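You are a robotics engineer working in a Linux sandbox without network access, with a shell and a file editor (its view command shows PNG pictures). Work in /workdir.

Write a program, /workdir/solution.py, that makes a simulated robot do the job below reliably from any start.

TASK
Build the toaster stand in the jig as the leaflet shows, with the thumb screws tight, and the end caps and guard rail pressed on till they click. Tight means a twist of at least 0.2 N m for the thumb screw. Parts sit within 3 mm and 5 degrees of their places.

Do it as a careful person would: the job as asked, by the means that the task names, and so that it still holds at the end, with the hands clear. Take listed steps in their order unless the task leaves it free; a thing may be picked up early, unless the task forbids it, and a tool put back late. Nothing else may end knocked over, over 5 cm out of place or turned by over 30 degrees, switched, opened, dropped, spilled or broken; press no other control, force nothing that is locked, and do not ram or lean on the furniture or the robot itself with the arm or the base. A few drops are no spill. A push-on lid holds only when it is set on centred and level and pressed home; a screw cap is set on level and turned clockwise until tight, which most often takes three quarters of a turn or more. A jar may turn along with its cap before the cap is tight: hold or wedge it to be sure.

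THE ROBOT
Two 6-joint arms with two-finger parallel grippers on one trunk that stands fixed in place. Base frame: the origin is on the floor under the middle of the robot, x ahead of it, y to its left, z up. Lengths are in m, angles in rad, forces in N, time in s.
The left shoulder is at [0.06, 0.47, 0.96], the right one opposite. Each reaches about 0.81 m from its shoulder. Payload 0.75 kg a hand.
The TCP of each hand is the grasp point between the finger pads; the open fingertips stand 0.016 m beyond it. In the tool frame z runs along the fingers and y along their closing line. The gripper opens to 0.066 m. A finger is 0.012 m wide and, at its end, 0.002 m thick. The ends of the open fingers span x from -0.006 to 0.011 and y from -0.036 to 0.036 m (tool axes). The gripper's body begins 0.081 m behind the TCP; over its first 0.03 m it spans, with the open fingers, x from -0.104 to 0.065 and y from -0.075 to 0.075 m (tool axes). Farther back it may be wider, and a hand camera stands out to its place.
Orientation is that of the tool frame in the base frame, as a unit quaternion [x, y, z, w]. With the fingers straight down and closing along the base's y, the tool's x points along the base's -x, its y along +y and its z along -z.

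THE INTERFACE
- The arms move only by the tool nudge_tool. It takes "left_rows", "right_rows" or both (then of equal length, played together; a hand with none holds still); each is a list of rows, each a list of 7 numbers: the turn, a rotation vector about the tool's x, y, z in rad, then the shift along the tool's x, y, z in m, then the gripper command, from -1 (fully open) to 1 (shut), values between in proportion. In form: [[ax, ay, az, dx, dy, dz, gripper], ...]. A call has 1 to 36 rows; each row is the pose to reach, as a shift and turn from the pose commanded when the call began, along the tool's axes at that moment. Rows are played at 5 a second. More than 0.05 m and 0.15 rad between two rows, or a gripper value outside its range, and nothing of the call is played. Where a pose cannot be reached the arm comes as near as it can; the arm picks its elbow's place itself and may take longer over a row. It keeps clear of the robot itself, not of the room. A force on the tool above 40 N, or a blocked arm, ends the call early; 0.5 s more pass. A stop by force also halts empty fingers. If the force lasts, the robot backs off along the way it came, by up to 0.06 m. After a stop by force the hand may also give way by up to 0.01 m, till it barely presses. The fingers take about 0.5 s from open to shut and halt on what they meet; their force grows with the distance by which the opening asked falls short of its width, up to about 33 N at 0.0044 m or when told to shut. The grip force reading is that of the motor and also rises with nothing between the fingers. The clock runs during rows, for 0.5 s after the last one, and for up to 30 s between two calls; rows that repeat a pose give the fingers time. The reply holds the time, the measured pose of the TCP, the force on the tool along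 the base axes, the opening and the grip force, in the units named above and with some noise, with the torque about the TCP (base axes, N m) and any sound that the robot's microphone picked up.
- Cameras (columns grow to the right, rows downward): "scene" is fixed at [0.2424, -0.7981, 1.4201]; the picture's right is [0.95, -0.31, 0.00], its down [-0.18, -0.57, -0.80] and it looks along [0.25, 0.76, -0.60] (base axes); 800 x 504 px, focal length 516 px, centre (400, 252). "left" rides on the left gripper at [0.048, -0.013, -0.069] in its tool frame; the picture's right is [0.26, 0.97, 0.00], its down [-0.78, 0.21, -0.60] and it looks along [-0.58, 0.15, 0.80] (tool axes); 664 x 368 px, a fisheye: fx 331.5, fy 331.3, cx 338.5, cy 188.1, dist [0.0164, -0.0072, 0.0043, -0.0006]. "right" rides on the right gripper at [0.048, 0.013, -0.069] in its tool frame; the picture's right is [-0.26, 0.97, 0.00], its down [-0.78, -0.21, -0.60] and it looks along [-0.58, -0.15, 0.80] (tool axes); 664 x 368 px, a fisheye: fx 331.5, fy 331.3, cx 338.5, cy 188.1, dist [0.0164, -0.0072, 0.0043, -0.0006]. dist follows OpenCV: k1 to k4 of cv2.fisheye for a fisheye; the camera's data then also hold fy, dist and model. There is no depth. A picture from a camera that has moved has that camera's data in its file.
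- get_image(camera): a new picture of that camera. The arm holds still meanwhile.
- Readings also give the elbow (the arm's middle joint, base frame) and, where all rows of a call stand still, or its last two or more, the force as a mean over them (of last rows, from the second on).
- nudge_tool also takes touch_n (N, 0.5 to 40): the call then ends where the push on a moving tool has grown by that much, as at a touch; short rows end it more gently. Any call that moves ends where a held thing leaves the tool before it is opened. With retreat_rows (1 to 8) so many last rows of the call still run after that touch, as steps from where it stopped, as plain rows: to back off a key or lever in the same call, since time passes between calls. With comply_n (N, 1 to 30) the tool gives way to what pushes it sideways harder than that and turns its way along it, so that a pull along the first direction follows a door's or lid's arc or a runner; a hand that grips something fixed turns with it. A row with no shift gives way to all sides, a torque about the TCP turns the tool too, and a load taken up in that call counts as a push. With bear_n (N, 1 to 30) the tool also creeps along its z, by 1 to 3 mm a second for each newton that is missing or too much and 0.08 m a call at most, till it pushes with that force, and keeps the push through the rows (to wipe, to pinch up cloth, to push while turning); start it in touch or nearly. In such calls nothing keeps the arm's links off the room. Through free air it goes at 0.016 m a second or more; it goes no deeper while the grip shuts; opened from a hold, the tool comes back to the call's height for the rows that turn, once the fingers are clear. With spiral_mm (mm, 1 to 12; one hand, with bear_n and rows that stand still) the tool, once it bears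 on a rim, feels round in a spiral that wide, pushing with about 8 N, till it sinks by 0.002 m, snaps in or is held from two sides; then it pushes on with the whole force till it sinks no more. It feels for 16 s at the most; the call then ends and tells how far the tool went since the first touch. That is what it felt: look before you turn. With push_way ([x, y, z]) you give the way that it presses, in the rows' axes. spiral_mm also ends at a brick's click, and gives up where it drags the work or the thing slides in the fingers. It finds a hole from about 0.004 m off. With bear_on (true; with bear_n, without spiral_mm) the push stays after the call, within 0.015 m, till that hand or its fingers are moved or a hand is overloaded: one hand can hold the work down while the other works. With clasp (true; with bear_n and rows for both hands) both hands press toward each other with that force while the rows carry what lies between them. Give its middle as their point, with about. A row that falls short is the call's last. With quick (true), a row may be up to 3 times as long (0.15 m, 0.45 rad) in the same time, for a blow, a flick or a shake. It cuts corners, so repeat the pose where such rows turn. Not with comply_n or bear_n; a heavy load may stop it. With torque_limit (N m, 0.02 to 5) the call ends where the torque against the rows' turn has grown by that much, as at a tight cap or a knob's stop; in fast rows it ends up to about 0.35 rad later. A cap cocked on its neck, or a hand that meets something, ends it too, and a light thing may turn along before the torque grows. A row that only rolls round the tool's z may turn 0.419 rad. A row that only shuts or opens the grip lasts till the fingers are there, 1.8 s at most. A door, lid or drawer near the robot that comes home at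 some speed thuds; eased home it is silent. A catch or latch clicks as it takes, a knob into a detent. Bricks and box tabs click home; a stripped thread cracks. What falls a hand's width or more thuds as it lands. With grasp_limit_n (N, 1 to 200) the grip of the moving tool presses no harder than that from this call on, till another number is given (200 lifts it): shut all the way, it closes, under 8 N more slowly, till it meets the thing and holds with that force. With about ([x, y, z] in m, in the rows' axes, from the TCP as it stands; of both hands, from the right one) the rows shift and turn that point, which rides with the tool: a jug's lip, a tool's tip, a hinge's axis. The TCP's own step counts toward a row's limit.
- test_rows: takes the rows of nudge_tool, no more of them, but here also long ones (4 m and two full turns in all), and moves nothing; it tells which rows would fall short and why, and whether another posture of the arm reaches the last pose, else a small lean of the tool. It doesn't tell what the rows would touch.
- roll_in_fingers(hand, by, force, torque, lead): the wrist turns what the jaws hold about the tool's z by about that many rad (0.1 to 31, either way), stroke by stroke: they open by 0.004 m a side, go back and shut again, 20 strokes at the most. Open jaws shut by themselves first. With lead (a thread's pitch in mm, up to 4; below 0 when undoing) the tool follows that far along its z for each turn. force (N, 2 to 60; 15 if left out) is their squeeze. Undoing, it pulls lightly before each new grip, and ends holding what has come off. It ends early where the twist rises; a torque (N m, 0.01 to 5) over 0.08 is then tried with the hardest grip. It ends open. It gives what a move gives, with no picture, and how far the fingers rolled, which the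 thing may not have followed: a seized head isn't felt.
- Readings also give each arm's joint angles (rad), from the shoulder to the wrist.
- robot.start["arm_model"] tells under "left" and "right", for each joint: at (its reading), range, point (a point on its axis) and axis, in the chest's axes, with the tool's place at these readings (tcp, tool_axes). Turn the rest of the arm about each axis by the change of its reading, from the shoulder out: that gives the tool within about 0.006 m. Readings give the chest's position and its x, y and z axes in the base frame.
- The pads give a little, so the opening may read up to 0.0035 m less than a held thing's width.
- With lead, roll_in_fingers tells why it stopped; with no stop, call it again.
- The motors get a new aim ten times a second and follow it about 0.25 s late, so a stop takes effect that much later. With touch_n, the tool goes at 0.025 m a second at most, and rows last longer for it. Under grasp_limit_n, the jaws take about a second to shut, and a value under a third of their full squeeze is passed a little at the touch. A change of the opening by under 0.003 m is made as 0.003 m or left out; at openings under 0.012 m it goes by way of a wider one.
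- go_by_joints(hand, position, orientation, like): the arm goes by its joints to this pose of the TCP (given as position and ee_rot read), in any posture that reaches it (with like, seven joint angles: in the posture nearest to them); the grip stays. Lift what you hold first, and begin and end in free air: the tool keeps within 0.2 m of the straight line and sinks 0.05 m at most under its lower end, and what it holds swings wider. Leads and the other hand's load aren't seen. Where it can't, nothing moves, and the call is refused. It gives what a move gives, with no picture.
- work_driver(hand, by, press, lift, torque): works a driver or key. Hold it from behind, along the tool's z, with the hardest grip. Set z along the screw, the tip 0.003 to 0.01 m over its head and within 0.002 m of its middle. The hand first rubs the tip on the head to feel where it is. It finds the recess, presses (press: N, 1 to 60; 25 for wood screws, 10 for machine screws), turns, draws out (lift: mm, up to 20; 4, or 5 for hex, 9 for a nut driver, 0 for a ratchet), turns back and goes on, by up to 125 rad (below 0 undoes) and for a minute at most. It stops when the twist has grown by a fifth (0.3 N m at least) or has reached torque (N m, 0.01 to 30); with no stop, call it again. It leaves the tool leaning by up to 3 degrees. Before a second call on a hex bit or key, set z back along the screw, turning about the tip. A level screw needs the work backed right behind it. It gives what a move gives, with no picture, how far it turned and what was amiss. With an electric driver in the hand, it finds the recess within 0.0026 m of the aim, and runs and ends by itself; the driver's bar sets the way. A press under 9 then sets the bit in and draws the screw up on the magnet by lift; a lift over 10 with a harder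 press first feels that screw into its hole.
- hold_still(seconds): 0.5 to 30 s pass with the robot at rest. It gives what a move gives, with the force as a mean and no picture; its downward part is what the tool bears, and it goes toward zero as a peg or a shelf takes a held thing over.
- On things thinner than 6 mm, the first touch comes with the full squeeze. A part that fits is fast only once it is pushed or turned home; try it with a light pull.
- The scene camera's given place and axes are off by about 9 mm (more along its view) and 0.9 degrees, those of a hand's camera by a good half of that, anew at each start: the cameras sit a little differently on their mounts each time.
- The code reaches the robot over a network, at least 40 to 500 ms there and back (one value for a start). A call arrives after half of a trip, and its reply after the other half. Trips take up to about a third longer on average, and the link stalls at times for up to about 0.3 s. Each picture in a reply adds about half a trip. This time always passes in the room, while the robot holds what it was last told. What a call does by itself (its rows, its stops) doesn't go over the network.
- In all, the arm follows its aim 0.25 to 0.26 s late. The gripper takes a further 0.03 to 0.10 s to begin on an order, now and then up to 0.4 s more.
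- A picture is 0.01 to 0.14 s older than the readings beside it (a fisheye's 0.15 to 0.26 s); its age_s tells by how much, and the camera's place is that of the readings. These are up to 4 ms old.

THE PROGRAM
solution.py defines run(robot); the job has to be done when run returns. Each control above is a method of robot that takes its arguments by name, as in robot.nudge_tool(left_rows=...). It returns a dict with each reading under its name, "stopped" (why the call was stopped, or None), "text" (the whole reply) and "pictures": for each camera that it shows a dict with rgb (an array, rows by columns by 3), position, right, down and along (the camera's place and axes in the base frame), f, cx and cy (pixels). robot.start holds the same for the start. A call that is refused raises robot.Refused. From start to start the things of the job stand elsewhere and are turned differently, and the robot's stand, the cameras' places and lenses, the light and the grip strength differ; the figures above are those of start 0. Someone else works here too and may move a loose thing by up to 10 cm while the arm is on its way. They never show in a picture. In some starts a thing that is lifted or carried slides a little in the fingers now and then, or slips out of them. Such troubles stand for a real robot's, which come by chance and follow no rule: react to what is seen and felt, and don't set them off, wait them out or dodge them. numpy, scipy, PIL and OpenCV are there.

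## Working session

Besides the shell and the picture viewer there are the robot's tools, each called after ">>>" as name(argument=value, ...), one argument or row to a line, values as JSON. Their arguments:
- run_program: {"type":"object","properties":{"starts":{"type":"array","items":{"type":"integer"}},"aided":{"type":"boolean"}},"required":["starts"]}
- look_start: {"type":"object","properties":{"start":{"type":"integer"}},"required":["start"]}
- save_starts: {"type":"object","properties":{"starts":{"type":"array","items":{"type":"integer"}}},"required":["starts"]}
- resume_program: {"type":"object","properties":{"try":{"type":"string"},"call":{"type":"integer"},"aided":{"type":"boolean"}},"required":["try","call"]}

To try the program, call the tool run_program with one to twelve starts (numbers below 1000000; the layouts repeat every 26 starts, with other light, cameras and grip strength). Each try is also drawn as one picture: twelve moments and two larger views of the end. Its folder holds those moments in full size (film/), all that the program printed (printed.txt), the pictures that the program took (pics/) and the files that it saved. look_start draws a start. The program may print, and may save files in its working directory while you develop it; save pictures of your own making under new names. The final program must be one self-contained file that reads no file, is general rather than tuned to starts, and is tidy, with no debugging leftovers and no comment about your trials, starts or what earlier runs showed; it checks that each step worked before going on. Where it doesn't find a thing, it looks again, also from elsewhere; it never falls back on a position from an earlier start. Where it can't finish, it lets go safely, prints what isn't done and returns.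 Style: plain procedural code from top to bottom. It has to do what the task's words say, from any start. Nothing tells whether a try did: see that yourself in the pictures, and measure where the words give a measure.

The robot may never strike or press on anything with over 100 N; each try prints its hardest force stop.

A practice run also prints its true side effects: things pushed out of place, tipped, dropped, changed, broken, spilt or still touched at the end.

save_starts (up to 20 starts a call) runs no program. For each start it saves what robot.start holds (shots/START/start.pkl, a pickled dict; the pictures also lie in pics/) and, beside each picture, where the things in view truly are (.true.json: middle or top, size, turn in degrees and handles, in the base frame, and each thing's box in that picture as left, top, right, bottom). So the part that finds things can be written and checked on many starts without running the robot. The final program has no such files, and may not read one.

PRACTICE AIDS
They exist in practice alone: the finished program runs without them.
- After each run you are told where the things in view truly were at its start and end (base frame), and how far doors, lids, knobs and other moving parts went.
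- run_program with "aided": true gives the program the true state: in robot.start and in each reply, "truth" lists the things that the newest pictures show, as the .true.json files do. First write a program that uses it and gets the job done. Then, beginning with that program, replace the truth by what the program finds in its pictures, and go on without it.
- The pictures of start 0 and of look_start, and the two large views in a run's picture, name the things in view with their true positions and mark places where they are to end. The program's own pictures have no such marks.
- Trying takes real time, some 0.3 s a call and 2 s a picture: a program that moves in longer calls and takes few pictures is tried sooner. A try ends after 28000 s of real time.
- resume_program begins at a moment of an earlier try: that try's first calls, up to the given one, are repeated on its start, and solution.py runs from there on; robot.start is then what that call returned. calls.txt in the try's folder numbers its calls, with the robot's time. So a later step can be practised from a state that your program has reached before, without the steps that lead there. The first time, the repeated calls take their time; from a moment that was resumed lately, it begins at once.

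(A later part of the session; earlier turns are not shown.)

```bash
cd /workdir; cat src/e_world.py src/f_plan.py
```

```text
# ---------------------------------------------------------------- what is known of the room
# One Kalman filter holds the errors of the arms, the mounts of the cameras and the poses of the things.

world = Record(robot=None, reading=None, arms={}, cameras={}, bodies=[], things=[], walls=[], seats=[],
               spread=np.zeros((0, 0)), clicks=0, last_seen={})
MASSES = {"frame": 0.3, "brace": 0.1, "shelf": 0.5, "rail": 0.05}


def size_of(turn_deg, shift_mm):
    """Spread of a pose from its turns about and shifts along the base's axes."""
    return np.diag(np.concatenate([np.broadcast_to(turn_deg, 3) * DEG, np.broadcast_to(shift_mm, 3) * MM]) ** 2)


def enrol(body, spread):
    n = len(world.spread)
    body.slot = slice(n, n + len(spread))
    world.spread = np.pad(world.spread, (0, len(spread)))
    world.spread[body.slot, body.slot] = spread
    world.bodies.append(body)
    return body


def add_thing(kind, T, spread):
    thing = Record(kind=kind, form=FORMS[kind], pose=T, parent=None, mass=MASSES.get(kind, 0.02), done=False,
                   name=f"{kind} {len(world.bodies)}")
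    world.things.append(thing)
    return enrol(thing, spread)


def things_of(kind):
    return [thing for thing in world.things if thing.kind == kind]


def place(body):
    """A body's pose in the base frame."""
    if body.kind == "hand":
        return body.pose
    return body.pose if body.parent is None else place(body.parent) @ body.pose


def rates_of(body):
    """How a body's pose in the base frame changes with the filter's state."""
    J = np.zeros((6, len(world.spread)))
    if body.kind == "hand":
        links = true_links(body)
        joints = joint_rates(links)
        J[:, body.slot] = np.hstack([joints, joints * weight_torques(links, load_of(body)), np.eye(6)[:, 3:], np.eye(6)])
    elif body.parent is None:
        J[:, body.slot] = np.eye(6)
    else:
        parent = place(body.parent)
        J = step_at(parent[:3, 3], place(body)[:3, 3]) @ rates_of(body.parent)
        J[:, body.slot] = both(parent[:3, :3])
    return J


def rates_between(body, other):
    """How a body's pose changes with the state as seen from another body, in the base's axes."""
    return rates_of(body) - step_at(place(other)[:3, 3], place(body)[:3, 3]) @ rates_of(other)


def attach(thing, parent):
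    """From now on the thing moves with this body, or with none."""
    T = place(thing)
    frame = np.eye(4) if parent is None else place(parent)
    change = np.eye(len(world.spread))
    change[thing.slot] = both(frame[:3, :3].T) @ (rates_of(thing) if parent is None else rates_between(thing, parent))
    world.spread = change @ world.spread @ change.T
    thing.pose, thing.parent = inverse(frame) @ T, parent


def loosen(thing, spread, about=None):
    """The thing may have moved by this much, about its origin or another point."""
    M = np.eye(6) if about is None else step_at(about, place(thing)[:3, 3])
    if thing.parent is not None:
        M = both(place(thing.parent)[:3, :3].T) @ M
    world.spread[thing.slot, thing.slot] += M @ spread @ M.T


def set_place(thing, T, spread, parent=None):
    """Forget what was known of the thing's pose and start from this one."""
    thing.pose, thing.parent = T if parent is None else inverse(place(parent)) @ T, parent
    world.spread[thing.slot, :] = world.spread[:, thing.slot] = 0
    loosen(thing, spread)


def correct(change):
    for body in world.bodies:
        if body.kind == "hand":
            body.errors = body.errors + change[body.slot]
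            body.pose = true_links(body).tool
        else:
            body.pose = moved(body.pose, change[body.slot])


def learn(rates, miss, noise):
    """Take in that rates times the state's error is found to be the miss."""
    shared = world.spread @ rates.T
    gain = shared @ np.linalg.inv(rates @ shared + noise)
    world.spread = world.spread - gain @ shared.T
    correct(gain @ miss)


def set_joints(arm, q):
    fade = np.exp(-norm((q - arm.q) * (1, 1, 0.7, 0.4, 0.4, 0.2)) / 0.6)
    drift = slice(arm.slot.start + DRIFT.start, arm.slot.stop)
    world.spread[drift, :] *= fade
    world.spread[:, drift] *= fade
    world.spread[drift, drift] += np.diag((1 - fade ** 2) * DRIFT_SIZE ** 2)
    arm.errors[DRIFT] *= fade
    arm.q = q
    arm.pose = true_links(arm).tool


def take_reading(reading):
    world.reading = reading
    for arm in world.arms.values():
        set_joints(arm, read_joints(arm, reading))
        arm.opening = reading[arm.name + "_opening"]


def set_up(robot):
    start = robot.start
    world.robot, world.bodies, world.things, world.spread = robot, [], [], np.zeros((0, 0))
    for name, sign in zip(HANDS, SIDES):
        shoulder = np.round(np.add(start["chest position"], start["arm_model"][name]["point"][1]), 3)
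        arm = Record(kind="hand", name=name, sign=sign, shoulder=shoulder, errors=np.zeros(len(ERROR_SIZE)), held=None,
                     grip=-1.0)
        arm.q = arm.aim = read_joints(arm, start)
        world.arms[name] = enrol(arm, np.diag(ERROR_SIZE ** 2))
    take_reading(start)
    for name in (*HANDS, "scene"):
        T, arm = make_view(name, start["pictures"][name]).pose, world.arms.get(name)
        camera = Record(kind="camera", parent=arm, pose=T if arm is None else inverse(arm.pose) @ T)
        world.cameras[name] = enrol(camera, size_of(0.45, 4.5) if arm else size_of(0.8, 10))


def other_arm(arm):
    return world.arms[HANDS[arm.name == "left"]]


def finger_place(arm, side):
    return arm.pose @ pose((0, side * 0.4875 * arm.opening, 0))


def hulls_of(arm):
    links = true_links(arm)
    return [(FINGER_HULLS[side], finger_place(arm, side)) for side in SIDES] + [
        (FORMS["hand"], arm.pose), (FORMS["link"], pose(links.elbow, links.fore)),
        (FORMS["link"], pose(links.shoulder, axes_from(links.elbow - links.shoulder, links.upper[:, 1])))]


def arm_hulls():
    return gather([placed for arm in world.arms.values() for placed in hulls_of(arm)])


def thing_hulls(skip=None):
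    return gather([(thing.form, place(thing)) for thing in world.things if thing is not skip])


# ---------------------------------------------------------------- fitting shapes to pictures

def lay_on(views, form, T, spread, blockers):
    """Lay a shape on the edges of pictures, from a pose with a known spread.

    Gives the step from that pose, what the edges tell of it, how well they fit (0 to 1) and the points' count.
    """
    def outlines(step, spacing):
        pieces = blockers and joined(gather([(form, moved(T, step))]), blockers)
        lines = [outline(view, form, moved(T, step), pieces, view.hulls, spacing) for view in views]
        return [(view, line) for view, line in zip(views, lines) if len(line.index) > 5]

    step = np.zeros(6)
    seen = outlines(step, 4)
    if not seen:
        return step, np.zeros((6, 6)), 0.0, 0
    rates = np.vstack([line.rate for _, line in seen])
    doubt = np.sqrt(((rates @ spread) * rates).sum(1).mean())
    if doubt > 2.5:
        sparse = outlines(step, 4 * max(1, len(rates) / 150))
        step = search([(view, line, np.eye(6)) for view, line in sparse], spread, 3000 if doubt > 8 else 1200)
        seen = outlines(step, 4)
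        if not seen:
            return step, np.zeros((6, 6)), 0.0, 0
        rates = np.vstack([line.rate for _, line in seen])
    for view, line in seen:
        find_edges(view, line, 6)
    edges = Record(found=np.vstack([line.found for _, line in seen]),
                   strength=np.vstack([line.strength for _, line in seen]))
    begun = step
    for blur in (2.5, 2.5, 2, 2, 1.5, 1.5, 1, 1, 0.8, 0.8):
        aim, weight = pull_of(edges, rates @ (step - begun), min(blur, 0.8 + doubt))
        told = rates.T @ (rates * weight[:, None]) / (1 + blur ** 2)
        pull = rates.T @ (weight * (aim + rates @ begun)) / (1 + blur ** 2)
        step = spread @ np.linalg.solve(np.eye(6) + told @ spread, pull)
    return step, told, float(weight.mean() / 0.8), len(weight)


def refresh(view):
    """Place the view's camera and the arms as they were when it was taken, by what is known now."""
    for arm, (q, opening) in zip(world.arms.values(), view.arms):
        set_joints(arm, q)
        arm.opening = opening
    view.pose, view.hulls = place(world.cameras[view.camera]), arm_hulls()


def measure(view, body, form, T, blockers, least_fit=0.55):
    """Fit a shape that moves with a body to a picture, and take the result into the filter."""
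    camera = world.cameras[view.camera]
    refresh(view)
    if blockers is None:
        view.hulls = None
    rates = step_at(place(body)[:3, 3], T[:3, 3]) @ rates_between(body, camera)
    middle = carry(T, form.corners.mean(0))
    slack = 0.15 + 0.7 * norm(middle - view.pose[:3, 3])
    M = step_at(middle, T[:3, 3])
    shared = world.spread @ rates.T
    spread = rates @ shared + M @ size_of(slack * MM / np.ptp(form.corners, axis=0).max() / DEG, slack) @ M.T
    step, told, fit, count = lay_on([view], form, T, spread, blockers)
    if fit >= least_fit and count >= 12:
        world.spread = world.spread - shared @ told @ np.linalg.solve(np.eye(6) + spread @ told, shared.T)
        world.spread = (world.spread + world.spread.T) / 2
        correct(shared @ np.linalg.solve(spread, step))
    return fit, count


def measure_fingers(view):
    arm = world.arms[view.camera]
    for side in SIDES * 2:
        measure(view, arm, FINGER_LINES[side], finger_place(arm, side), None)
    refresh(view)


def measure_things(view, things):
    """Fit the things to a picture, the surest first."""
    view.fits = {}
    for thing in sorted(things, key=lambda t: np.trace(world.spread[t.slot, t.slot][3:, 3:]) - 1e-9 * len(t.form.rank)):
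        view.fits[thing.name] = measure(view, thing, thing.form, place(thing), thing_hulls(thing))
    refresh(view)


def picture_of(camera, reply=None):
    view = make_view(camera, (reply or world.robot.get_image(camera=camera))["pictures"][camera])
    view.arms = [(arm.q, arm.opening) for arm in world.arms.values()]
    refresh(view)
    return view


def look(camera, things=None):
    view = picture_of(camera)
    measure_things(view, world.things if things is None else things)
    return view


# ---------------------------------------------------------------- keeping clear

FAR, HEAVY = 0.04, 0.15
HOLDING_TORQUES = np.array([0.5, 0.2, 0.4])


def finger_balls():
    """Balls (x, y, z, radius) that fill the finger on the side of +y, with its tip at y = 0."""
    balls, z = [], 15.0
    while z > -78:
        back, front, inner, outer = (np.interp(-z, (-16, 37, 50, 81), values) for values in (
            (-1.5, -18.6, -23, -25), (9.4, 19.8, 29.5, 24), (0, 5.3, 6, 6), (2.1, 24, 28, 34)))
        r = (outer - inner) / 2
        balls += [(x, inner + r, z, r) for x in np.linspace(back + r, front - r, 4 if z > 5 else 3)]
        z -= max(3, 1.3 * r)
    return np.array(balls) * MM


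def body_balls(sign):
    balls = [(x, y, -96, 16) for x in (-15, 15) for y in np.linspace(-60, 60, 7)]
    balls += [(x, y, z, 17) for x in (-89, -68) for y in (-8, 8) for z in (-101, -120)]
    balls += [(-45, 0, -120, 24), (0, 0, -135, 38), (0, 0, -170, 38), (0, 0, -205, 42)]
    balls += [(54, 14 * sign, -77, 17), (40, 14 * sign, -95, 14)]
    return np.array(balls, float) * MM


FINGER_BALLS = finger_balls()


def hand_balls(arm, opening):
    finger = FINGER_BALLS + (0, opening / 2, 0, 0)
    return np.vstack([finger, finger * (1, -1, 1, 1), body_balls(arm.sign)])


def placed_balls(T, balls):
    centres = balls[:, :3] @ np.swapaxes(T[..., :3, :3], -1, -2) + T[..., None, :3, 3]
    return np.concatenate([centres, np.broadcast_to(balls[:, 3:], centres.shape[:-1] + (1,))], -1)


def link_balls(links):
    share = np.linspace(0, 0.85, 6)[:, None]
    fore = links.elbow[..., None, :] + share * (links.wrist - links.elbow)[..., None, :]
    return np.concatenate([fore, np.full(fore.shape[:-1] + (1,), 0.042)], -1)


def gaps_to(balls, placed):
    """Distance of each ball from the nearest of some placed shapes, up to FAR."""
    centres, radii = np.ascontiguousarray(balls[:, :3].T, np.float32), balls[:, 3].astype(np.float32)
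    gaps = np.full(len(balls), FAR, np.float32)
    if not len(balls):
        return gaps
    low, high = centres.min(1) - radii.max() - FAR, centres.max(1) + radii.max() + FAR
    for form, T in placed:
        middle, half = carry(T, (form.low + form.high) / 2), (form.high - form.low) / 2
        if (np.abs(middle - (low + high) / 2) > (high - low) / 2 + np.abs(T[:3, :3]) @ half).any():
            continue
        local = T[:3, :3].T.astype(np.float32) @ (centres - T[:3, 3:].astype(np.float32))
        x, y, z = (np.abs(local[k] - float(form.low[k] + half[k])) - float(half[k]) for k in range(3))
        near = np.nonzero(np.maximum(np.maximum(x, y), z) < radii + gaps)[0]
        if len(near):
            rounding = form.boxes[:, 6:]
            x, y, z = (np.abs(local[k, near] - form.boxes[:, k, None]) - form.boxes[:, 3 + k, None] for k in range(3))
            flat = box_gap(x + rounding, y + rounding) - rounding
            gaps[near] = np.minimum(gaps[near], box_gap(flat, z).min(0) - radii[near])
    return gaps


def box_gap(a, b):
    """Distance from a corner, given the distances beyond its two sides."""
    return np.sqrt(np.maximum(a, 0) ** 2 + np.maximum(b, 0) ** 2) + np.minimum(np.maximum(a, b), 0)


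def gap_to(balls, form, T):
    return gaps_to(balls, [(form, T)])


def room_gap(balls, placed):
    """For each set of balls, its least distance from the table and some placed shapes."""
    flat = balls.reshape(-1, 4)
    return np.minimum(flat[:, 2] - flat[:, 3] - TABLE, gaps_to(flat, placed)).reshape(balls.shape[:-1]).min(-1)


def ball_gap(balls, others):
    """For each set of balls, its least distance from some other balls."""
    flat = balls.reshape(-1, 4)
    gaps = np.full(len(flat), FAR)
    low, high = (others[:, :3] - others[:, 3:]).min(0) - FAR, (others[:, :3] + others[:, 3:]).max(0) + FAR
    near = ((flat[:, :3] + flat[:, 3:] > low) & (flat[:, :3] - flat[:, 3:] < high)).all(1)
    if near.any():
        gaps[near] = (cdist(flat[near, :3], others[:, :3]) - others[:, 3]).min(1) - flat[near, 3]
    return np.minimum(gaps.reshape(balls.shape[:-1]).min(-1), FAR)


def in_hand(thing):
    while thing is not None and thing.kind != "hand":
        thing = thing.parent
    return thing


def obstacles(skip=(), walls=True):
    placed = [(thing.form, place(thing)) for thing in world.things if not any(thing is other for other in skip)]
    return placed + world.walls + [(FORMS["stand"], np.eye(4))] if walls else placed


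def arm_balls(arm, links, opening):
    return np.concatenate([placed_balls(links.tool, hand_balls(arm, opening)), link_balls(links)], -2)


def arm_gap(arm, q, opening=None):
    """For one or many sets of joint angles, how near the arm and its load come to anything."""
    links, other = true_links(arm, q), other_arm(arm)
    balls = arm_balls(arm, links, arm.opening if opening is None else opening)
    if arm.held:
        balls = np.concatenate([balls, placed_balls(links.tool @ arm.held.pose, arm.held.form.balls)], -2)
    gap = room_gap(balls, obstacles([arm.held]))
    others = arm_balls(other, true_links(other), other.opening) + (0, 0, 0, 0.008)
    gap = np.minimum(gap, ball_gap(balls, np.vstack([others[:2 * len(FINGER_BALLS):5], others[2 * len(FINGER_BALLS):]])))
    return np.minimum(gap, links.tool[..., 0, 3] - 0.18)


def weight_cost(thing, poses, grips):
    """How near the thing's weight comes to twisting it out of each grip."""
    lever = (inverse(grips) @ np.append(thing.form.centre, 1))[..., :3]
    torques = 9.81 * thing.mass * np.cross(lever, (poses @ grips)[..., 2, :3])
    return ((torques / HOLDING_TORQUES) ** 2).sum(-1)


def least_bend(mass):
    """With the elbow straighter than this, friction and a load together read as a force that stops the arm."""
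    return 4.4 * mass - 0.6


def joint_span(a, b):
    return np.linalg.norm((a - b) * (0.6, 0.5, 0.35, 0.15, 0.2, 0.13), axis=-1)


def joint_line(a, b, pitch):
    return a + np.linspace(0, 1, int(joint_span(a, b) / pitch) + 2)[1:, None] * (b - a)


def waypoints(arm, goal, count):
    """Joint angles strewn round both ends of a way and between them, the later ones farther; a heavy load stays level."""
    share = np.clip(RANDOM.uniform(-0.7, 1.7, (count, 1)), 0, 1)
    load = pose(carry(arm.held.pose, arm.held.form.centre)) if arm.held else np.eye(4)
    poses = true_links(arm, arm.q + share * (goal - arm.q)).tool @ load
    size = np.linspace(0.5, 1, count)[:, None] * np.maximum(RANDOM.uniform(-0.3, 1, (count, 5)), 0)
    poses[:, :3, 3] += 0.15 * size[:, :1] * RANDOM.normal(size=(count, 3)) * (1, 1, 0.5) + size[:, 1:3] @ [-0.3 * X, 0.4 * Z]
    turns = RANDOM.normal(size=(count, 3)) * (size[:, 3:] @ [(0.6, 0.6, 0), 1.3 * Z])
    if load_of(arm) > HEAVY:
        turns[:, :2] = 0.3 * turns[:, :2] + np.cross(poses[:, :3, :3] @ arm.pose[2, :3], Z)[:, :2]
    for part in ((1, 1, 0), Z):
        poses[:, :3, :3] = Rotation.from_rotvec(turns * part).as_matrix() @ poses[:, :3, :3]
    return np.clip(readings_for(arm, poses @ inverse(load)), LOW + 0.1, HIGH - 0.1)


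def shortened(corners, is_clear):
    """A way with its corners cut where there is room."""
    for attempt in range(30):
        if attempt % 10 == 0:
            for k in reversed(range(1, len(corners) - 1)):
                if is_clear(corners[k - 1], corners[k + 1]):
                    del corners[k]
        elif attempt < 20 and len(corners) > 2:
            i, k = np.sort(RANDOM.choice(len(corners) - 1, 2, replace=False))
            a, b = (corners[n] + RANDOM.random() * (corners[n + 1] - corners[n]) for n in (i, k))
            if is_clear(a, b):
                corners[i + 1:k + 1] = [a, b]
    return corners


def burdens(arm, q):
    """How much a load twists in the grip and strains the arm, and how far it leans from how it is now."""
    tools = chain(arm, q, arm.shoulder).tool
    twist = weight_cost(arm.held, tools @ arm.held.pose, inverse(arm.held.pose))
    lean = np.arccos(np.clip(tools[:, 2, :3] @ arm.pose[2, :3], -1, 1))
    return np.column_stack([twist / 0.35, (least_bend(arm.held.mass) - q[:, 2]) / 0.05, lean / (35 * DEG)])


def route(arm, goal, wanted, patience):
    """Joint angles that lead to the goal clear of everything and easy on a heavy load, or None."""
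    start = arm.q
    ends = arm_gap(arm, np.array([start, goal]))
    bearable = 1 + np.maximum(burdens(arm, np.array([start, goal])).max(0), 0) if load_of(arm) > HEAVY else None

    def is_free(q):
        needed = np.minimum(ends[0] + 4 * wanted * joint_span(q, start), ends[1] + 4 * wanted * joint_span(q, goal)) - 3 * MM
        free = arm_gap(arm, q) >= np.minimum(needed, wanted)
        return free if bearable is None else free & (burdens(arm, q) < bearable).all(1)

    def is_clear(a, b):
        line = joint_line(a, b, 0.012)
        return (len(line) < 8 or is_free(line[2::5]).all()) and is_free(line).all()

    def grow(tree, target):
        """Stretch a tree of ways toward a target as far as there is room; True if it gets there."""
        way = tree[np.argmin(joint_span(np.array([way[-1] for way in tree]), target))]
        line = joint_line(way[-1], target, 0.012)
        for part in np.array_split(line, len(line) // 8 + 1):
            free = np.cumprod(is_free(part)).sum()
            if free:
                tree.append(way + [part[free - 1]])
            if free < len(part):
                return False
        return True

    if is_clear(start, goal):
        return [goal]
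    trees = [[[start]], [[goal]]]
    for targets in np.array_split(waypoints(arm, goal, patience), patience // 40):
        for target in targets[is_free(targets)]:
            for first, second in (trees, trees[::-1]):
                size = len(first)
                grow(first, target)
                if len(first) > size and grow(second, first[-1][-1]):
                    return shortened(trees[0][-1] + trees[1][-1][-2::-1], is_clear)[1:]
    return None
```

```bash
cd /workdir; cat src/g_move.py src/h_look.py src/i_find.py
```

```text
# ---------------------------------------------------------------- moving
# A joint sags under weight and trails its aim by a band of friction; the aims allow for both.

SAG = np.array([0, 2.4, 2.5, 12, 4, 0]) * 1e-3
SOFTNESS = np.array([10, 5, 6, 30, 15, 30]) * 1e-3
BAND, BAND_PER_WEIGHT = np.array([2, 4.5, 6, 2.5, 3, 2.8]) * 1e-3, np.array([0, 1.2, 0, 0, 0, 0]) * 1e-3


class Trouble(Exception):
    """A step has not gone as planned."""


def grip_for(opening):
    return float(np.clip(1 - opening / 0.033, -1, 1))


def torques_from(links, force, point):
    return (np.cross(point[..., None, :] - links.points, force[..., None, :]) * links.axes).sum(-1)


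def sag_and_band(arm, q):
    links = chain(arm, q, arm.shoulder)
    own = weight_torques(links, 0.0)
    load = 0 * own
    if arm.held:
        middle = (links.tool @ arm.held.pose @ np.append(arm.held.form.centre, 1))[..., :3]
        load = torques_from(links, -9.81 * load_of(arm) * Z, middle)
    return SAG * own + SOFTNESS * load, BAND + BAND_PER_WEIGHT * np.abs(own + load)


def aims_for(arm, path):
    sags, bands = sag_and_band(arm, np.vstack([arm.q, path]))
    lead, before, aims = np.clip(arm.aim + sags[0] - arm.q, -bands[0], bands[0]), arm.q, []
    for q, sag, band in zip(path, sags[1:], bands[1:]):
        lead, before = np.clip(lead + 25 * (q - before), -band, band), q
        aims.append(q - sag + lead)
    return np.array(aims)


def paced(arm, corners, speed=1.0, wary=False):
    """Joint angles row by row along straight pieces, starting and ending gently; if wary, slower near things."""
    fine = np.vstack([corners[0]] + [joint_line(a, b, 0.002) for a, b in zip(corners, corners[1:])])
    if wary:
        speed = speed * np.clip(np.repeat(arm_gap(arm, fine[1::8]), 8)[:len(fine) - 1] / FAR, 0.3, 1)
    tools = chain(arm, fine, arm.shoulder).tool
    shifts = np.linalg.norm(np.diff(tools[:, :3, 3], axis=0), axis=1)
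    turns = np.linalg.norm(rotvec_of(tools[1:, :3, :3] @ np.swapaxes(tools[:-1, :3, :3], 1, 2)), axis=1)
    effort = np.maximum.reduce([shifts / 0.04, turns / 0.11, np.abs(np.diff(fine, axis=0)).max(1) / 0.18]) / speed
    effort = np.concatenate([[0], np.cumsum(effort + 1e-9)])
    pace = np.ones(int(effort[-1]) + 2)
    pace[[0, -1]] = 0.5
    at = np.cumsum(pace) / pace.sum() * effort[-1]
    return np.column_stack([np.interp(at, effort, joint) for joint in fine.T])


def rows_to(arm, aims, quick):
    """Rows for the first aims that fit into one call, and the aims that are left; long steps are halved."""
    aims, most = np.vstack([arm.aim, aims]), 2.5 if quick else 1
    for _ in range(6):
        tools = chain(arm, aims, arm.shoulder).tool
        steps = inverse(tools[:-1]) @ tools[1:]
        long = np.linalg.norm(steps[:, :3, 3], axis=1) > 0.048 * most
        long |= np.linalg.norm(rotvec_of(steps[:, :3, :3]), axis=1) > 0.135 * most
        if not long.any():
            break
        at = np.nonzero(long)[0]
        aims = np.insert(aims, at + 1, (aims[at] + aims[at + 1]) / 2, 0)
    local = inverse(tools[0]) @ tools[1:37]
    rows = np.column_stack([rotvec_of(local[:, :3, :3]), local[:, :3, 3], np.full(len(local), arm.grip)])
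    rows = rows[np.cumsum(np.linalg.norm(rows[:, :3], axis=1) > 2.2) == 0]
    return rows, aims[1:len(rows) + 1], aims[len(rows) + 1:]


def play(arm, aims, free=True, **options):
    """Send the aims. After a move through free air, where the joints came to rest shows what the aim truly is."""
    for _ in range(20):
        rows, sent, aims = rows_to(arm, aims, options.get("quick"))
        expected = arm.q
        for aim, sag, band in zip(sent, *sag_and_band(arm, sent)):
            expected = np.clip(expected, aim + sag - band, aim + sag + band)
        reply = world.robot.nudge_tool(**{arm.name + "_rows": rows.tolist()}, **options)
        take_reading(reply)
        world.clicks += any(line.startswith("heard") and ("snap" in line or "click" in line) for line in reply["text"].splitlines())
        arm.aim = arm.q.copy() if reply["stopped"] else sent[-1]
        if reply["stopped"]:
            break
        if not len(aims):
            arm.aim = arm.aim + 0.6 * free * (arm.q - expected)
            break
    for each in world.arms.values():
        if each.held and (each.opening < 0.3 * each.width - MM or each is arm and "left the tool" in str(reply["stopped"])):
            attach(each.held, None)
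            each.held = None
            raise Trouble("it has slipped out of the fingers")
    return reply


def follow(arm, path, **options):
    aims = aims_for(arm, np.array(path))
    return play(arm, np.vstack([aims, aims[-1]]), **options)


def straight(A, B, pitch=0.004):
    """Poses on the straight way from one to another."""
    step = step_between(A, B)
    count = int(max(norm(step[3:]), 0.15 * norm(step[:3])) / pitch) + 1
    return np.array([moved(A, step * (k + 1) / count) for k in range(count)])


def glide(arm, *poses, speed=0.4, start=None, **options):
    """Move the tool in straight lines through the poses; False if the move was stopped."""
    corners = [arm.pose if start is None else start, *poses]
    path = [paced(arm, readings_for(arm, [A, *straight(A, B)]), speed) for A, B in zip(corners, poses)]
    return not follow(arm, np.vstack(path), **options)["stopped"]


def set_grip(arm, grip):
    arm.grip = grip
    play(arm, np.array([arm.aim]), free=False)


def off_target(arm, target, points, way):
    """How far some points of the tool are from where the target wants them: across a way at most, and along it."""
    miss = carry(arm.pose, points) - carry(target, points)
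    along = miss @ way
    return np.linalg.norm(miss - along[:, None] * way, axis=1).max(), along.mean()


def bring(arm, target, points, way, tolerance, tries=4):
    """Come to a pose along a way, again and again until some points of the tool are near enough to their places."""
    for attempt in range(tries):
        run_up = [shifted(target, -0.004 * way)] if attempt or abs(off_target(arm, target, points, way)[1]) < 0.003 else []
        if not glide(arm, *run_up, target):
            return False
        across, along = off_target(arm, target, points, way)
        trace("bring", across / MM, along / MM)  #D
        if across < tolerance * (1 + 0.2 * attempt) and abs(along) < 2 * MM:
            break
    return True


def travel(arm, q, tries=((0.025, 400),)):
    """Go to these joint angles clear of everything; each try names the room wanted and the patience in planning."""
    for wanted, patience in tries:
        corners = route(arm, q, wanted, patience)
        if corners is not None:
            return not follow(arm, paced(arm, [arm.q, *corners], 1 - load_of(arm), wary=True))["stopped"]
    trace("no route")  #D
    return False


# ---------------------------------------------------------------- looking

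def viewpoints(arm, target, near, far, lowest, count):
    """Poses of the hand from which its camera has the target above or between its fingers."""
    height = RANDOM.uniform(np.sin(lowest), 1, count)
    around = RANDOM.uniform(0, 2 * np.pi, count)
    ways = -np.column_stack([np.sqrt(1 - height ** 2) * np.cos(around), np.sqrt(1 - height ** 2) * np.sin(around), height])
    across = unit(np.cross(ways, RANDOM.normal(size=(count, 3))))
    axes = np.stack([across, np.cross(ways, across), ways], -1)
    off_centre = RANDOM.normal(size=(count, 3)) * (0.08, 0.12, 0) + (-0.2, 0, 0)
    cameras = np.tile(np.eye(4), (count, 1, 1))
    cameras[:, :3, :3] = axes @ Rotation.from_rotvec(off_centre).as_matrix()
    cameras[:, :3, 3] = target - ways * RANDOM.uniform(near, far, (count, 1))
    return cameras @ inverse(world.cameras[arm.name].pose), cameras[:, :3, 3], ways


def go_to_see(arm, points, near, far, seen_from=(), lowest=35 * DEG, wanted=0.035):
    """Take the hand to where its camera sees these points well, from another side than before."""
    points = np.atleast_2d(points)
    target = points.mean(0)
    tools, eyes, ways = viewpoints(arm, target, near, far, lowest, 4000)
    q = readings_for(arm, tools)
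    merit = -1.2 * joint_span(q, arm.q) - 0.5 * np.linalg.norm(eyes - target, axis=1) / far - 0.3 * ways[:, 2]
    for eye in seen_from:
        merit -= 1.2 * ramp(np.arccos(np.clip(ways @ unit(target - eye), -1, 1)), 50 * DEG, 0)
    usable = np.nonzero((leeway(q) > 0.12) & (q[:, 2] > 0.8))[0]
    usable = usable[np.argsort(-merit[usable])][:150]
    if len(usable):
        usable = usable[arm_gap(arm, q[usable]) >= wanted][:40]
    pieces = gather([(form, T) for form, T in obstacles([arm.held], walls=False)] + hulls_of(other_arm(arm)))
    for k in usable:
        merit[k] -= 3 * hidden(eyes[k], points, pieces, -1.5 * MM).mean()
    return any(travel(arm, q[k]) for k in sorted(usable, key=lambda k: -merit[k])[:4])


def blobs_of(view, tone, least_area):
    mask = (tone_maps(view, 0)[TONES.index(tone)] > 50).astype(np.uint8)
    _, _, stats, centres = cv2.connectedComponentsWithStats(cv2.morphologyEx(mask, cv2.MORPH_CLOSE, np.ones((5, 5))))
    return [(centre, area) for centre, area in zip(centres[1:], stats[1:, 4]) if area >= least_area]


def jig_from(views):
    """The jig's rough pose from its orange sockets, or None if fewer than three show."""
    spots = []
    for view in views:
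        for centre, area in blobs_of(view, "orange", 40):
            ray = rays_of(view, centre)[0]
            distance = (TABLE + 0.03 - view.pose[2, 3]) / min(ray[2], -1e-3)
            if 0.014 < np.sqrt(area) / view.focal[0] * distance < 0.06:
                spots.append(view.pose[:3, 3] + distance * ray)
    if len(spots) < 3:
        return None
    spots = np.array(spots) * (1, 1, 0)
    sockets = np.array([(x * POST_X, y * FRAME_Y, 0) for x in SIDES for y in SIDES]) * MM
    best, found = 0, None
    for yaw in np.arange(-90, 90, 3) * DEG:
        corners = sockets @ turn(yaw * Z).T
        for middle in (spots[:, None] - corners).reshape(-1, 3):
            near = np.exp(-(cdist(spots, middle + corners) / 0.04) ** 2)
            if np.sort(near.max(0))[1] > 0.3 and near.sum() + 2 * near.max(0).sum() > best:
                best = near.sum() + 2 * near.max(0).sum()
                middle = middle + np.average(spots[:, None] - corners - middle, (0, 1), near + 1e-9)
                found = pose(middle + TABLE * Z, turn(yaw * Z))
    return found


def park(arm):
    rest = readings_for(arm, pose((0.27, -0.5 * arm.sign, 1.1), np.diag([-1.0, 1, -1])))
    return joint_span(arm.q, rest) < 0.03 or travel(arm, rest, tries=((0.025, 400), (0.013, 1200), (0.006, 2400)))


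def views_of(arm, points, count, near, far, seen_from=(), **limits):
    """Pictures of some points from several sides; what is known already is fitted to each."""
    views = []
    for _ in range(count):
        if go_to_see(arm, points, near, far, [*seen_from, *(view.pose[:3, 3] for view in views)], **limits):
            views.append(look(arm.name))
    return views


# ---------------------------------------------------------------- finding things

CUES = {"frame": ("dark",), "shelf": ("dark",), "brace": ("dark",), "rail": ("steel",), "cap": ("teal",),
        "screw": ("brass", "steel"), "hook": ("white", "steel"), "frame tray": ("wood",), "shelf tray": ("wood",),
        "small tray": ("wood",)}
COUNTS = {"frame": 2, "shelf": 1, "brace": 3, "rail": 1, "frame tray": 1, "shelf tray": 1, "small tray": 1, "cap": 4,
          "screw": 4, "hook": 5}
RESTS = {"hook": [np.eye(3), turn(np.pi * X), turn(83 * DEG * X), turn(-83 * DEG * X)],
         "screw": [np.eye(3), turn(np.pi * X), turn(69 * DEG * X)]}
RAISED = {"frame": 0.012, "shelf": 0.025, "brace": 0.03, "rail": 0.012, "cap": 0.04, "screw": 0.04, "hook": 0.04}
SMALL = ("cap", "screw", "hook")
TRAY_PLACES = {"cap": ("small tray", [(0, -32 - 42 * k, 8.5) for k in range(4)]),
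               "screw": ("small tray", [(0, 153 - 46.3 * k, 22.8) for k in range(4)]),
               "hook": ("small tray", [(71.2, k * POCKET_PITCH, 58.6) for k in range(-2, 3)]),
               "brace": ("frame tray", [(0, 54 + 44 * k, 24) for k in range(3)]),
               "rail": ("shelf tray", [(0, 143, 8.5)])}


def depths_of(view):
    """For every fourth pixel, how far the camera sees before a known thing is in the way; 0 on the arms."""
    height, width = view.rgb.shape[:2]
    grid = np.stack(np.meshgrid(np.arange(1.5, width, 4), np.arange(1.5, height, 4)), -1)
    eye, known, depths = view.pose[:3, 3], gather(obstacles([arm.held for arm in world.arms.values()], False)), []
    for pixels in np.array_split(grid.reshape(-1, 2), 12):
        rays, far = rays_of(view, pixels), np.full(len(pixels), 2.0)
        clear = in_picture(view, pixels, 0) & (crossings(eye, rays, far, view.hulls, 1.5 * MM) == 2)
        depths.append(clear * crossings(eye, rays, far, known, 0))
    return cv2.erode(np.concatenate(depths).reshape(grid.shape[:2]).astype(np.float32), np.ones((2, 2)))


def strange_edges(view):
    """How near each pixel is to an edge that no known thing accounts for."""
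    edges, pieces = thin_edges(view).max(0).astype(np.float32) / 100, thing_hulls()
    for thing in world.things:
        line = outline(view, thing.form, place(thing), pieces, spacing=1)
        for pixel, normal in zip(line.pixels[::2], line.normal[::2]):
            along = 3 * np.array([-normal[1], normal[0]])
            cv2.line(edges, np.round(pixel - along).astype(int), np.round(pixel + along).astype(int), 0, 5)
    return blurred(cv2.dilate(edges, np.ones((3, 3))), 1.2)


def field_of(views, tones, low, high, pitch):
    """In a box of cells, how surely each holds something of a tone: all views that have it in sight should agree."""
    axes = [np.arange(a, b + pitch, pitch, dtype=np.float32) for a, b in zip(low, high)]
    layer = np.stack(np.meshgrid(axes[0], axes[1], np.float32(0), indexing="ij"), -1)[:, :, 0]
    count = np.zeros((len(axes[2]), *layer.shape[:2]), np.float32)
    doubt = np.zeros((len(tones), *count.shape), np.float32)
    for view in views:
        refresh(view)
        depths = depths_of(view)
        images = [strange_edges(view) if tone == "steel" else tone_maps(view, 0)[TONES.index(tone)] * np.float32(0.01)
                  for tone in tones]
        eye, R = view.pose[:3, 3].astype(np.float32), view.pose[:3, :3].astype(np.float32)
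        for k, z in enumerate(axes[2]):
            local = (layer - eye) @ R + z * R[2]
            pixels, distance = project(view, local), np.sqrt(np.einsum("ijk,ijk->ij", local, local))
            seen = distance < cv2.remap(depths, (pixels - 1.5) / 4, None, cv2.INTER_NEAREST) + MM
            weight = (seen & (local[..., 2] > 0.03)) * np.minimum(1, 120 * pitch / distance)
            count[k] += weight
            for total, image in zip(doubt, images):
                total[k] += weight * (1 - cv2.remap(image, pixels, None, cv2.INTER_LINEAR))
    take_reading(world.reading)
    values = np.exp(-2.5 * (doubt + 0.3) / (count + 0.3))
    values[:, :, [0, -1]] = values[:, :, :, [0, -1]] = values[:, -1] = 0
    return Record(low=np.array(low, np.float32), pitch=pitch, values=dict(zip(tones, values)))


def cells_of(field, points):
    depth, length, width = next(iter(field.values.values())).shape
    x, y, z = (np.clip((points[..., k] - field.low[k]) / field.pitch + 0.5, 0, size - 1).astype(np.int32)
               for k, size in enumerate((length, width, depth)))
    return (z * length + x) * width + y


def probes_of(kind, tone):
    """Points just inside the pieces of a tone, and points just outside the shape."""
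    form = FORMS[kind]
    own = (form.tone == TONES.index(tone)) & ((form.left[:, 2] + form.right[:, 2] > -0.5) | (kind in SMALL))
    points, outward = form.points[own], unit(form.left + form.right)[own]
    if tone == "wood":
        outward = unit(outward * (1, 1, 0))
    inner = points - outward * {"steel": 1, "dark": 6, "wood": 8}.get(tone, 4) * MM
    outer = points + outward * (7 if kind in SMALL else 12) * MM
    outer = outer[gap_to(np.pad(outer, ((0, 0), (0, 1))), form, np.eye(4)) > 5 * MM]
    return scattered(inner, 40 // len(CUES[kind])), scattered(outer, 40 // len(CUES[kind]))


def proposals(kind, field):
    """Poses at which a field suggests the thing at rest near the field's floor, the best first."""
    probes = {tone: probes_of(kind, tone) for tone in CUES[kind]}
    anchors = probes[CUES[kind][0]][0]
    heat = field.values[CUES[kind][0]]
    around = cv2.blur(heat.reshape(-1, heat.shape[2]), (int(0.05 / field.pitch),) * 2).reshape(heat.shape)
    heat = (np.maximum(heat - 0.8 * around, 0) ** 2).astype(float).ravel() + 1e-12
    seeds = 60000
    z, x, y = np.unravel_index(RANDOM.choice(len(heat), seeds, p=heat / heat.sum()), around.shape)
    rests = np.array(RESTS.get(kind, [np.eye(3)]))
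    R = spin(RANDOM.uniform(-np.pi, np.pi, seeds), 2) @ rests[RANDOM.integers(len(rests), size=seeds)]
    if kind in ("hook", "screw"):
        R[::2] = Rotation.random(seeds // 2, rng=RANDOM).as_matrix()
    p = field.low + field.pitch * np.column_stack([x, y, z])
    p -= np.einsum("nij,nj->ni", R, anchors[RANDOM.integers(len(anchors), size=seeds)])
    middle, corners = FORMS[kind].points.mean(0), scattered(FORMS[kind].corners, 24)
    size = np.linalg.norm(FORMS[kind].points - middle, axis=1).max()
    tilt = {"hook": 0.7, "screw": 0.7, "cap": 0.2, "brace": 0.25}.get(kind, 0.0)
    for scale in np.append(np.geomspace(3, 0.4, 12) * field.pitch, 0):
        lowest = (R[:, 2] @ corners.T).min(1) + p[:, 2]
        p[:, 2] += np.clip(lowest, TABLE, max(field.low[2] - 2 * MM, TABLE) + RAISED.get(kind, 0)) - lowest
        score = np.zeros(len(p))
        for part in np.array_split(np.arange(len(p)), len(p) // 5000 + 1):
            turns, shifts = np.swapaxes(R[part], 1, 2).astype(np.float32), p[part, None].astype(np.float32)
            for tone, (inner, outer) in probes.items():
                values = field.values[tone].ravel()
                inner, outer = inner @ turns + shifts, outer @ turns + shifts
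                score[part] += values[cells_of(field, inner)].mean(1) - values[cells_of(field, outer)].mean(1)
        centres, order = p + R @ middle, np.argsort(-score)[:20000]
        cells = np.column_stack([centres / 0.02, R[:, :, 0] * 1.2 * (kind != "screw"), R[:, :, 2] * 1.2])
        best = order[np.sort(np.unique(np.round(cells[order]), axis=0, return_index=True)[1])][:200]
        R, p, centres, score = R[best], p[best], centres[best], score[best]
        if scale:
            noise = RANDOM.normal(size=(16 * len(best), 6)) * scale * RANDOM.uniform(0.2, 1, (16 * len(best), 1))
            noise[:len(best)] = 0
            R = Rotation.from_rotvec(noise[:, :3] * (tilt, tilt, 1) / size).as_matrix() @ np.tile(R, (16, 1, 1))
            p = np.tile(centres, (16, 1)) + noise[:, 3:] * (1, 1, 0.6) - R @ middle
    return [(pose(*both), value / len(probes)) for both, value in zip(zip(p, R), score)]


def apart_from(A, B):
    """How far two poses of a small thing are apart, whatever its turn about its own axis."""
    return norm(A[:3, 3] - B[:3, 3]) + 0.015 * norm(A[:3, 2] - B[:3, 2])


def middle_of(form, T):
    return carry(T, (form.low + form.high) / 2)


def best_views(kind, views, T, count):
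    """The views that show most of a thing at this pose."""
    pieces = joined(gather([(FORMS[kind], T)]), thing_hulls())
    shown = [len(outline(view, FORMS[kind], T, pieces, view.hulls, 8).index) for view in views]
    return [views[k] for k in np.argsort(shown)[::-1][:count] if shown[k] > 3]


def try_pose(kind, views, T, slacks=(4.0, 1.0)):
    """Lay a thing on the edges of the pictures near a pose; gives the pose, how well it fits and its merit."""
    form, blockers = FORMS[kind], thing_hulls()
    size = np.ptp(form.corners, axis=0).max() / 2
    for slack in slacks:
        angle = slack * MM / size / DEG * (1.5 if kind in SMALL else 1)
        level = 1 if kind in SMALL or kind == "brace" else 0.1
        M = step_at(middle_of(form, T), T[:3, 3])
        spread = size_of((angle * level, angle * level, angle), (slack, slack, 0.1 if "tray" in kind else slack))
        step, _, fit, count = lay_on(views, form, T, M @ spread @ M.T, blockers)
        T = moved(T, step)
    usual = kind == "cap" and T[2, 2] > 0.95 or any(apart_from(T, seat) < 3 * MM for seat in seats_of(kind))
    return Record(pose=T, fit=fit, count=count, merit=(fit - 0.5 + 0.12 * usual) * count)


def overlap(kind, T):
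    """The share of a thing's outline that would lie inside other things."""
    balls = placed_balls(T, FORMS[kind].balls)
    gaps = [gap_to(balls, thing.form, place(thing)) - (4 if thing.kind == kind else -2) * MM for thing in world.things]
    return float((np.min([*gaps, balls[:, 2] - TABLE + 3 * MM], 0) < 0).mean())


def seats_of(kind):
    """Where the trays have places for things of a kind."""
    tray, places = TRAY_PLACES.get(kind, (None, []))
    return [place(each) @ pose(np.multiply(at, MM)) for each in things_of(tray) for at in places]


def variants(kind, T):
    """Poses in which a thing looks much as in this one."""
    if kind in ("frame", "shelf"):
        return [T @ pose(R=turn(np.pi * Z))]
    if "tray" in kind:
        return [turned(T, np.pi * Z, middle_of(FORMS[kind], T))]
    if kind == "cap":
        quarters = [X, -X, Y, -Y, 2 * X]
        return [turned(T, T[:3, :3] @ axis * np.pi / 2, middle_of(FORMS[kind], T)) for axis in quarters]
    return []


def rough_score(kind, views, T, blockers):
    """How well a pose, or one within some millimetres of it, lies on the pictures' edges."""
    pieces, score = joined(gather([(FORMS[kind], T)]), blockers), 0
    shifts = 2.5 * MM * np.array(list(itertools.product((0, -1, 1), repeat=3)))
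    for view in views:
        line = outline(view, FORMS[kind], T, pieces, view.hulls, 5)
        score += map_score(view, line, line.pixels + np.tensordot(shifts, line.slope, (1, 2)), 2) - 0.15 * len(line.index)
    return np.max(score)


def best_pose(kind, views, poses, count, likely=()):
    """Of several poses of a thing at one place, the one that fits the pictures best; the likely ones are all tried."""
    views, blockers = best_views(kind, views, poses[0], 4), thing_hulls()
    poses = sorted(poses, key=lambda T: -rough_score(kind, views, T, blockers) + 200 * overlap(kind, T))
    tried = [try_pose(kind, views, T) for T in poses[:count]] + [try_pose(kind, views, T, (1.2,)) for T in likely]
    best = max(tried, key=lambda each: each.merit * (overlap(kind, each.pose) < 0.15))
    return max([best] + [try_pose(kind, views, T, (2, 1)) for T in variants(kind, best.pose)], key=lambda each: each.merit)


def blank(field, form, T):
    """Take a thing out of a field."""
    hot = np.flatnonzero(np.maximum.reduce(list(field.values.values())) > 0.15)
    z, x, y = np.unravel_index(hot, next(iter(field.values.values())).shape)
    balls = np.column_stack([field.low + field.pitch * np.column_stack([x, y, z]), 0 * x])
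    for part in np.array_split(np.arange(len(hot)), len(hot) // 20000 + 1):
        inside = hot[part][gap_to(balls[part], form, T) < max(2 * field.pitch, 4 * MM)]
        for values in field.values.values():
            values.ravel()[inside] = 0.1


def judged(kind, found, field):
    found.good = found.fit > 0.62 and found.count > (40 if kind in SMALL else 200) and overlap(kind, found.pose) < 0.15
    if found.good:
        blank(field, FORMS[kind], found.pose)
    return found


def next_find(kind, views, field, likely=()):
    """The thing that the field suggests most, laid on the pictures' edges; None if it suggests nothing."""
    suggested = [(T, score) for T, score in proposals(kind, field)[:80] if score > 0.08 and overlap(kind, T) < 0.3]
    if not suggested:
        return None
    head = FORMS[kind].middles[0] if kind in SMALL else FORMS[kind].points.mean(0)
    poses, likely = ([T for T in some if norm(carry(T, head) - carry(suggested[0][0], head)) < 0.016]
                     for some in ([T for T, _ in suggested], [*seats_of(kind), *likely]))
    found = best_pose(kind, views, poses[:40 if kind in SMALL else 6], {"hook": 4, "screw": 3}.get(kind, 1), likely)
    if not judged(kind, found, field).good:
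        blank(field, FORMS[kind], suggested[0][0])
    return found


def take_in(kind, views, field):
    """Add the missing things of a kind to what is known, as far as they are found; gives the doubtful finds."""
    doubtful, usual = [], [] if kind in SMALL else seats_of(kind)
    while len(things_of(kind)) < COUNTS[kind] and len(doubtful) < 5:
        found = judged(kind, best_pose(kind, views, [usual.pop()], 1), field) if usual else next_find(kind, views, field)
        if found is None:
            break
        if DEBUG: DEBUG(kind, found, found.good)  #D
        if not found.good:
            doubtful.append(found)
            continue
        level = 3 if kind in SMALL else 1 if kind == "brace" else 0.3
        thing = add_thing(kind, found.pose, size_of((level, level, 3 if kind in SMALL else 1), 2))
        for view in best_views(kind, views, found.pose, 4):
            measure(view, thing, thing.form, place(thing), thing_hulls(thing))
        take_reading(world.reading)
    return doubtful
DEBUG = None  #D
```

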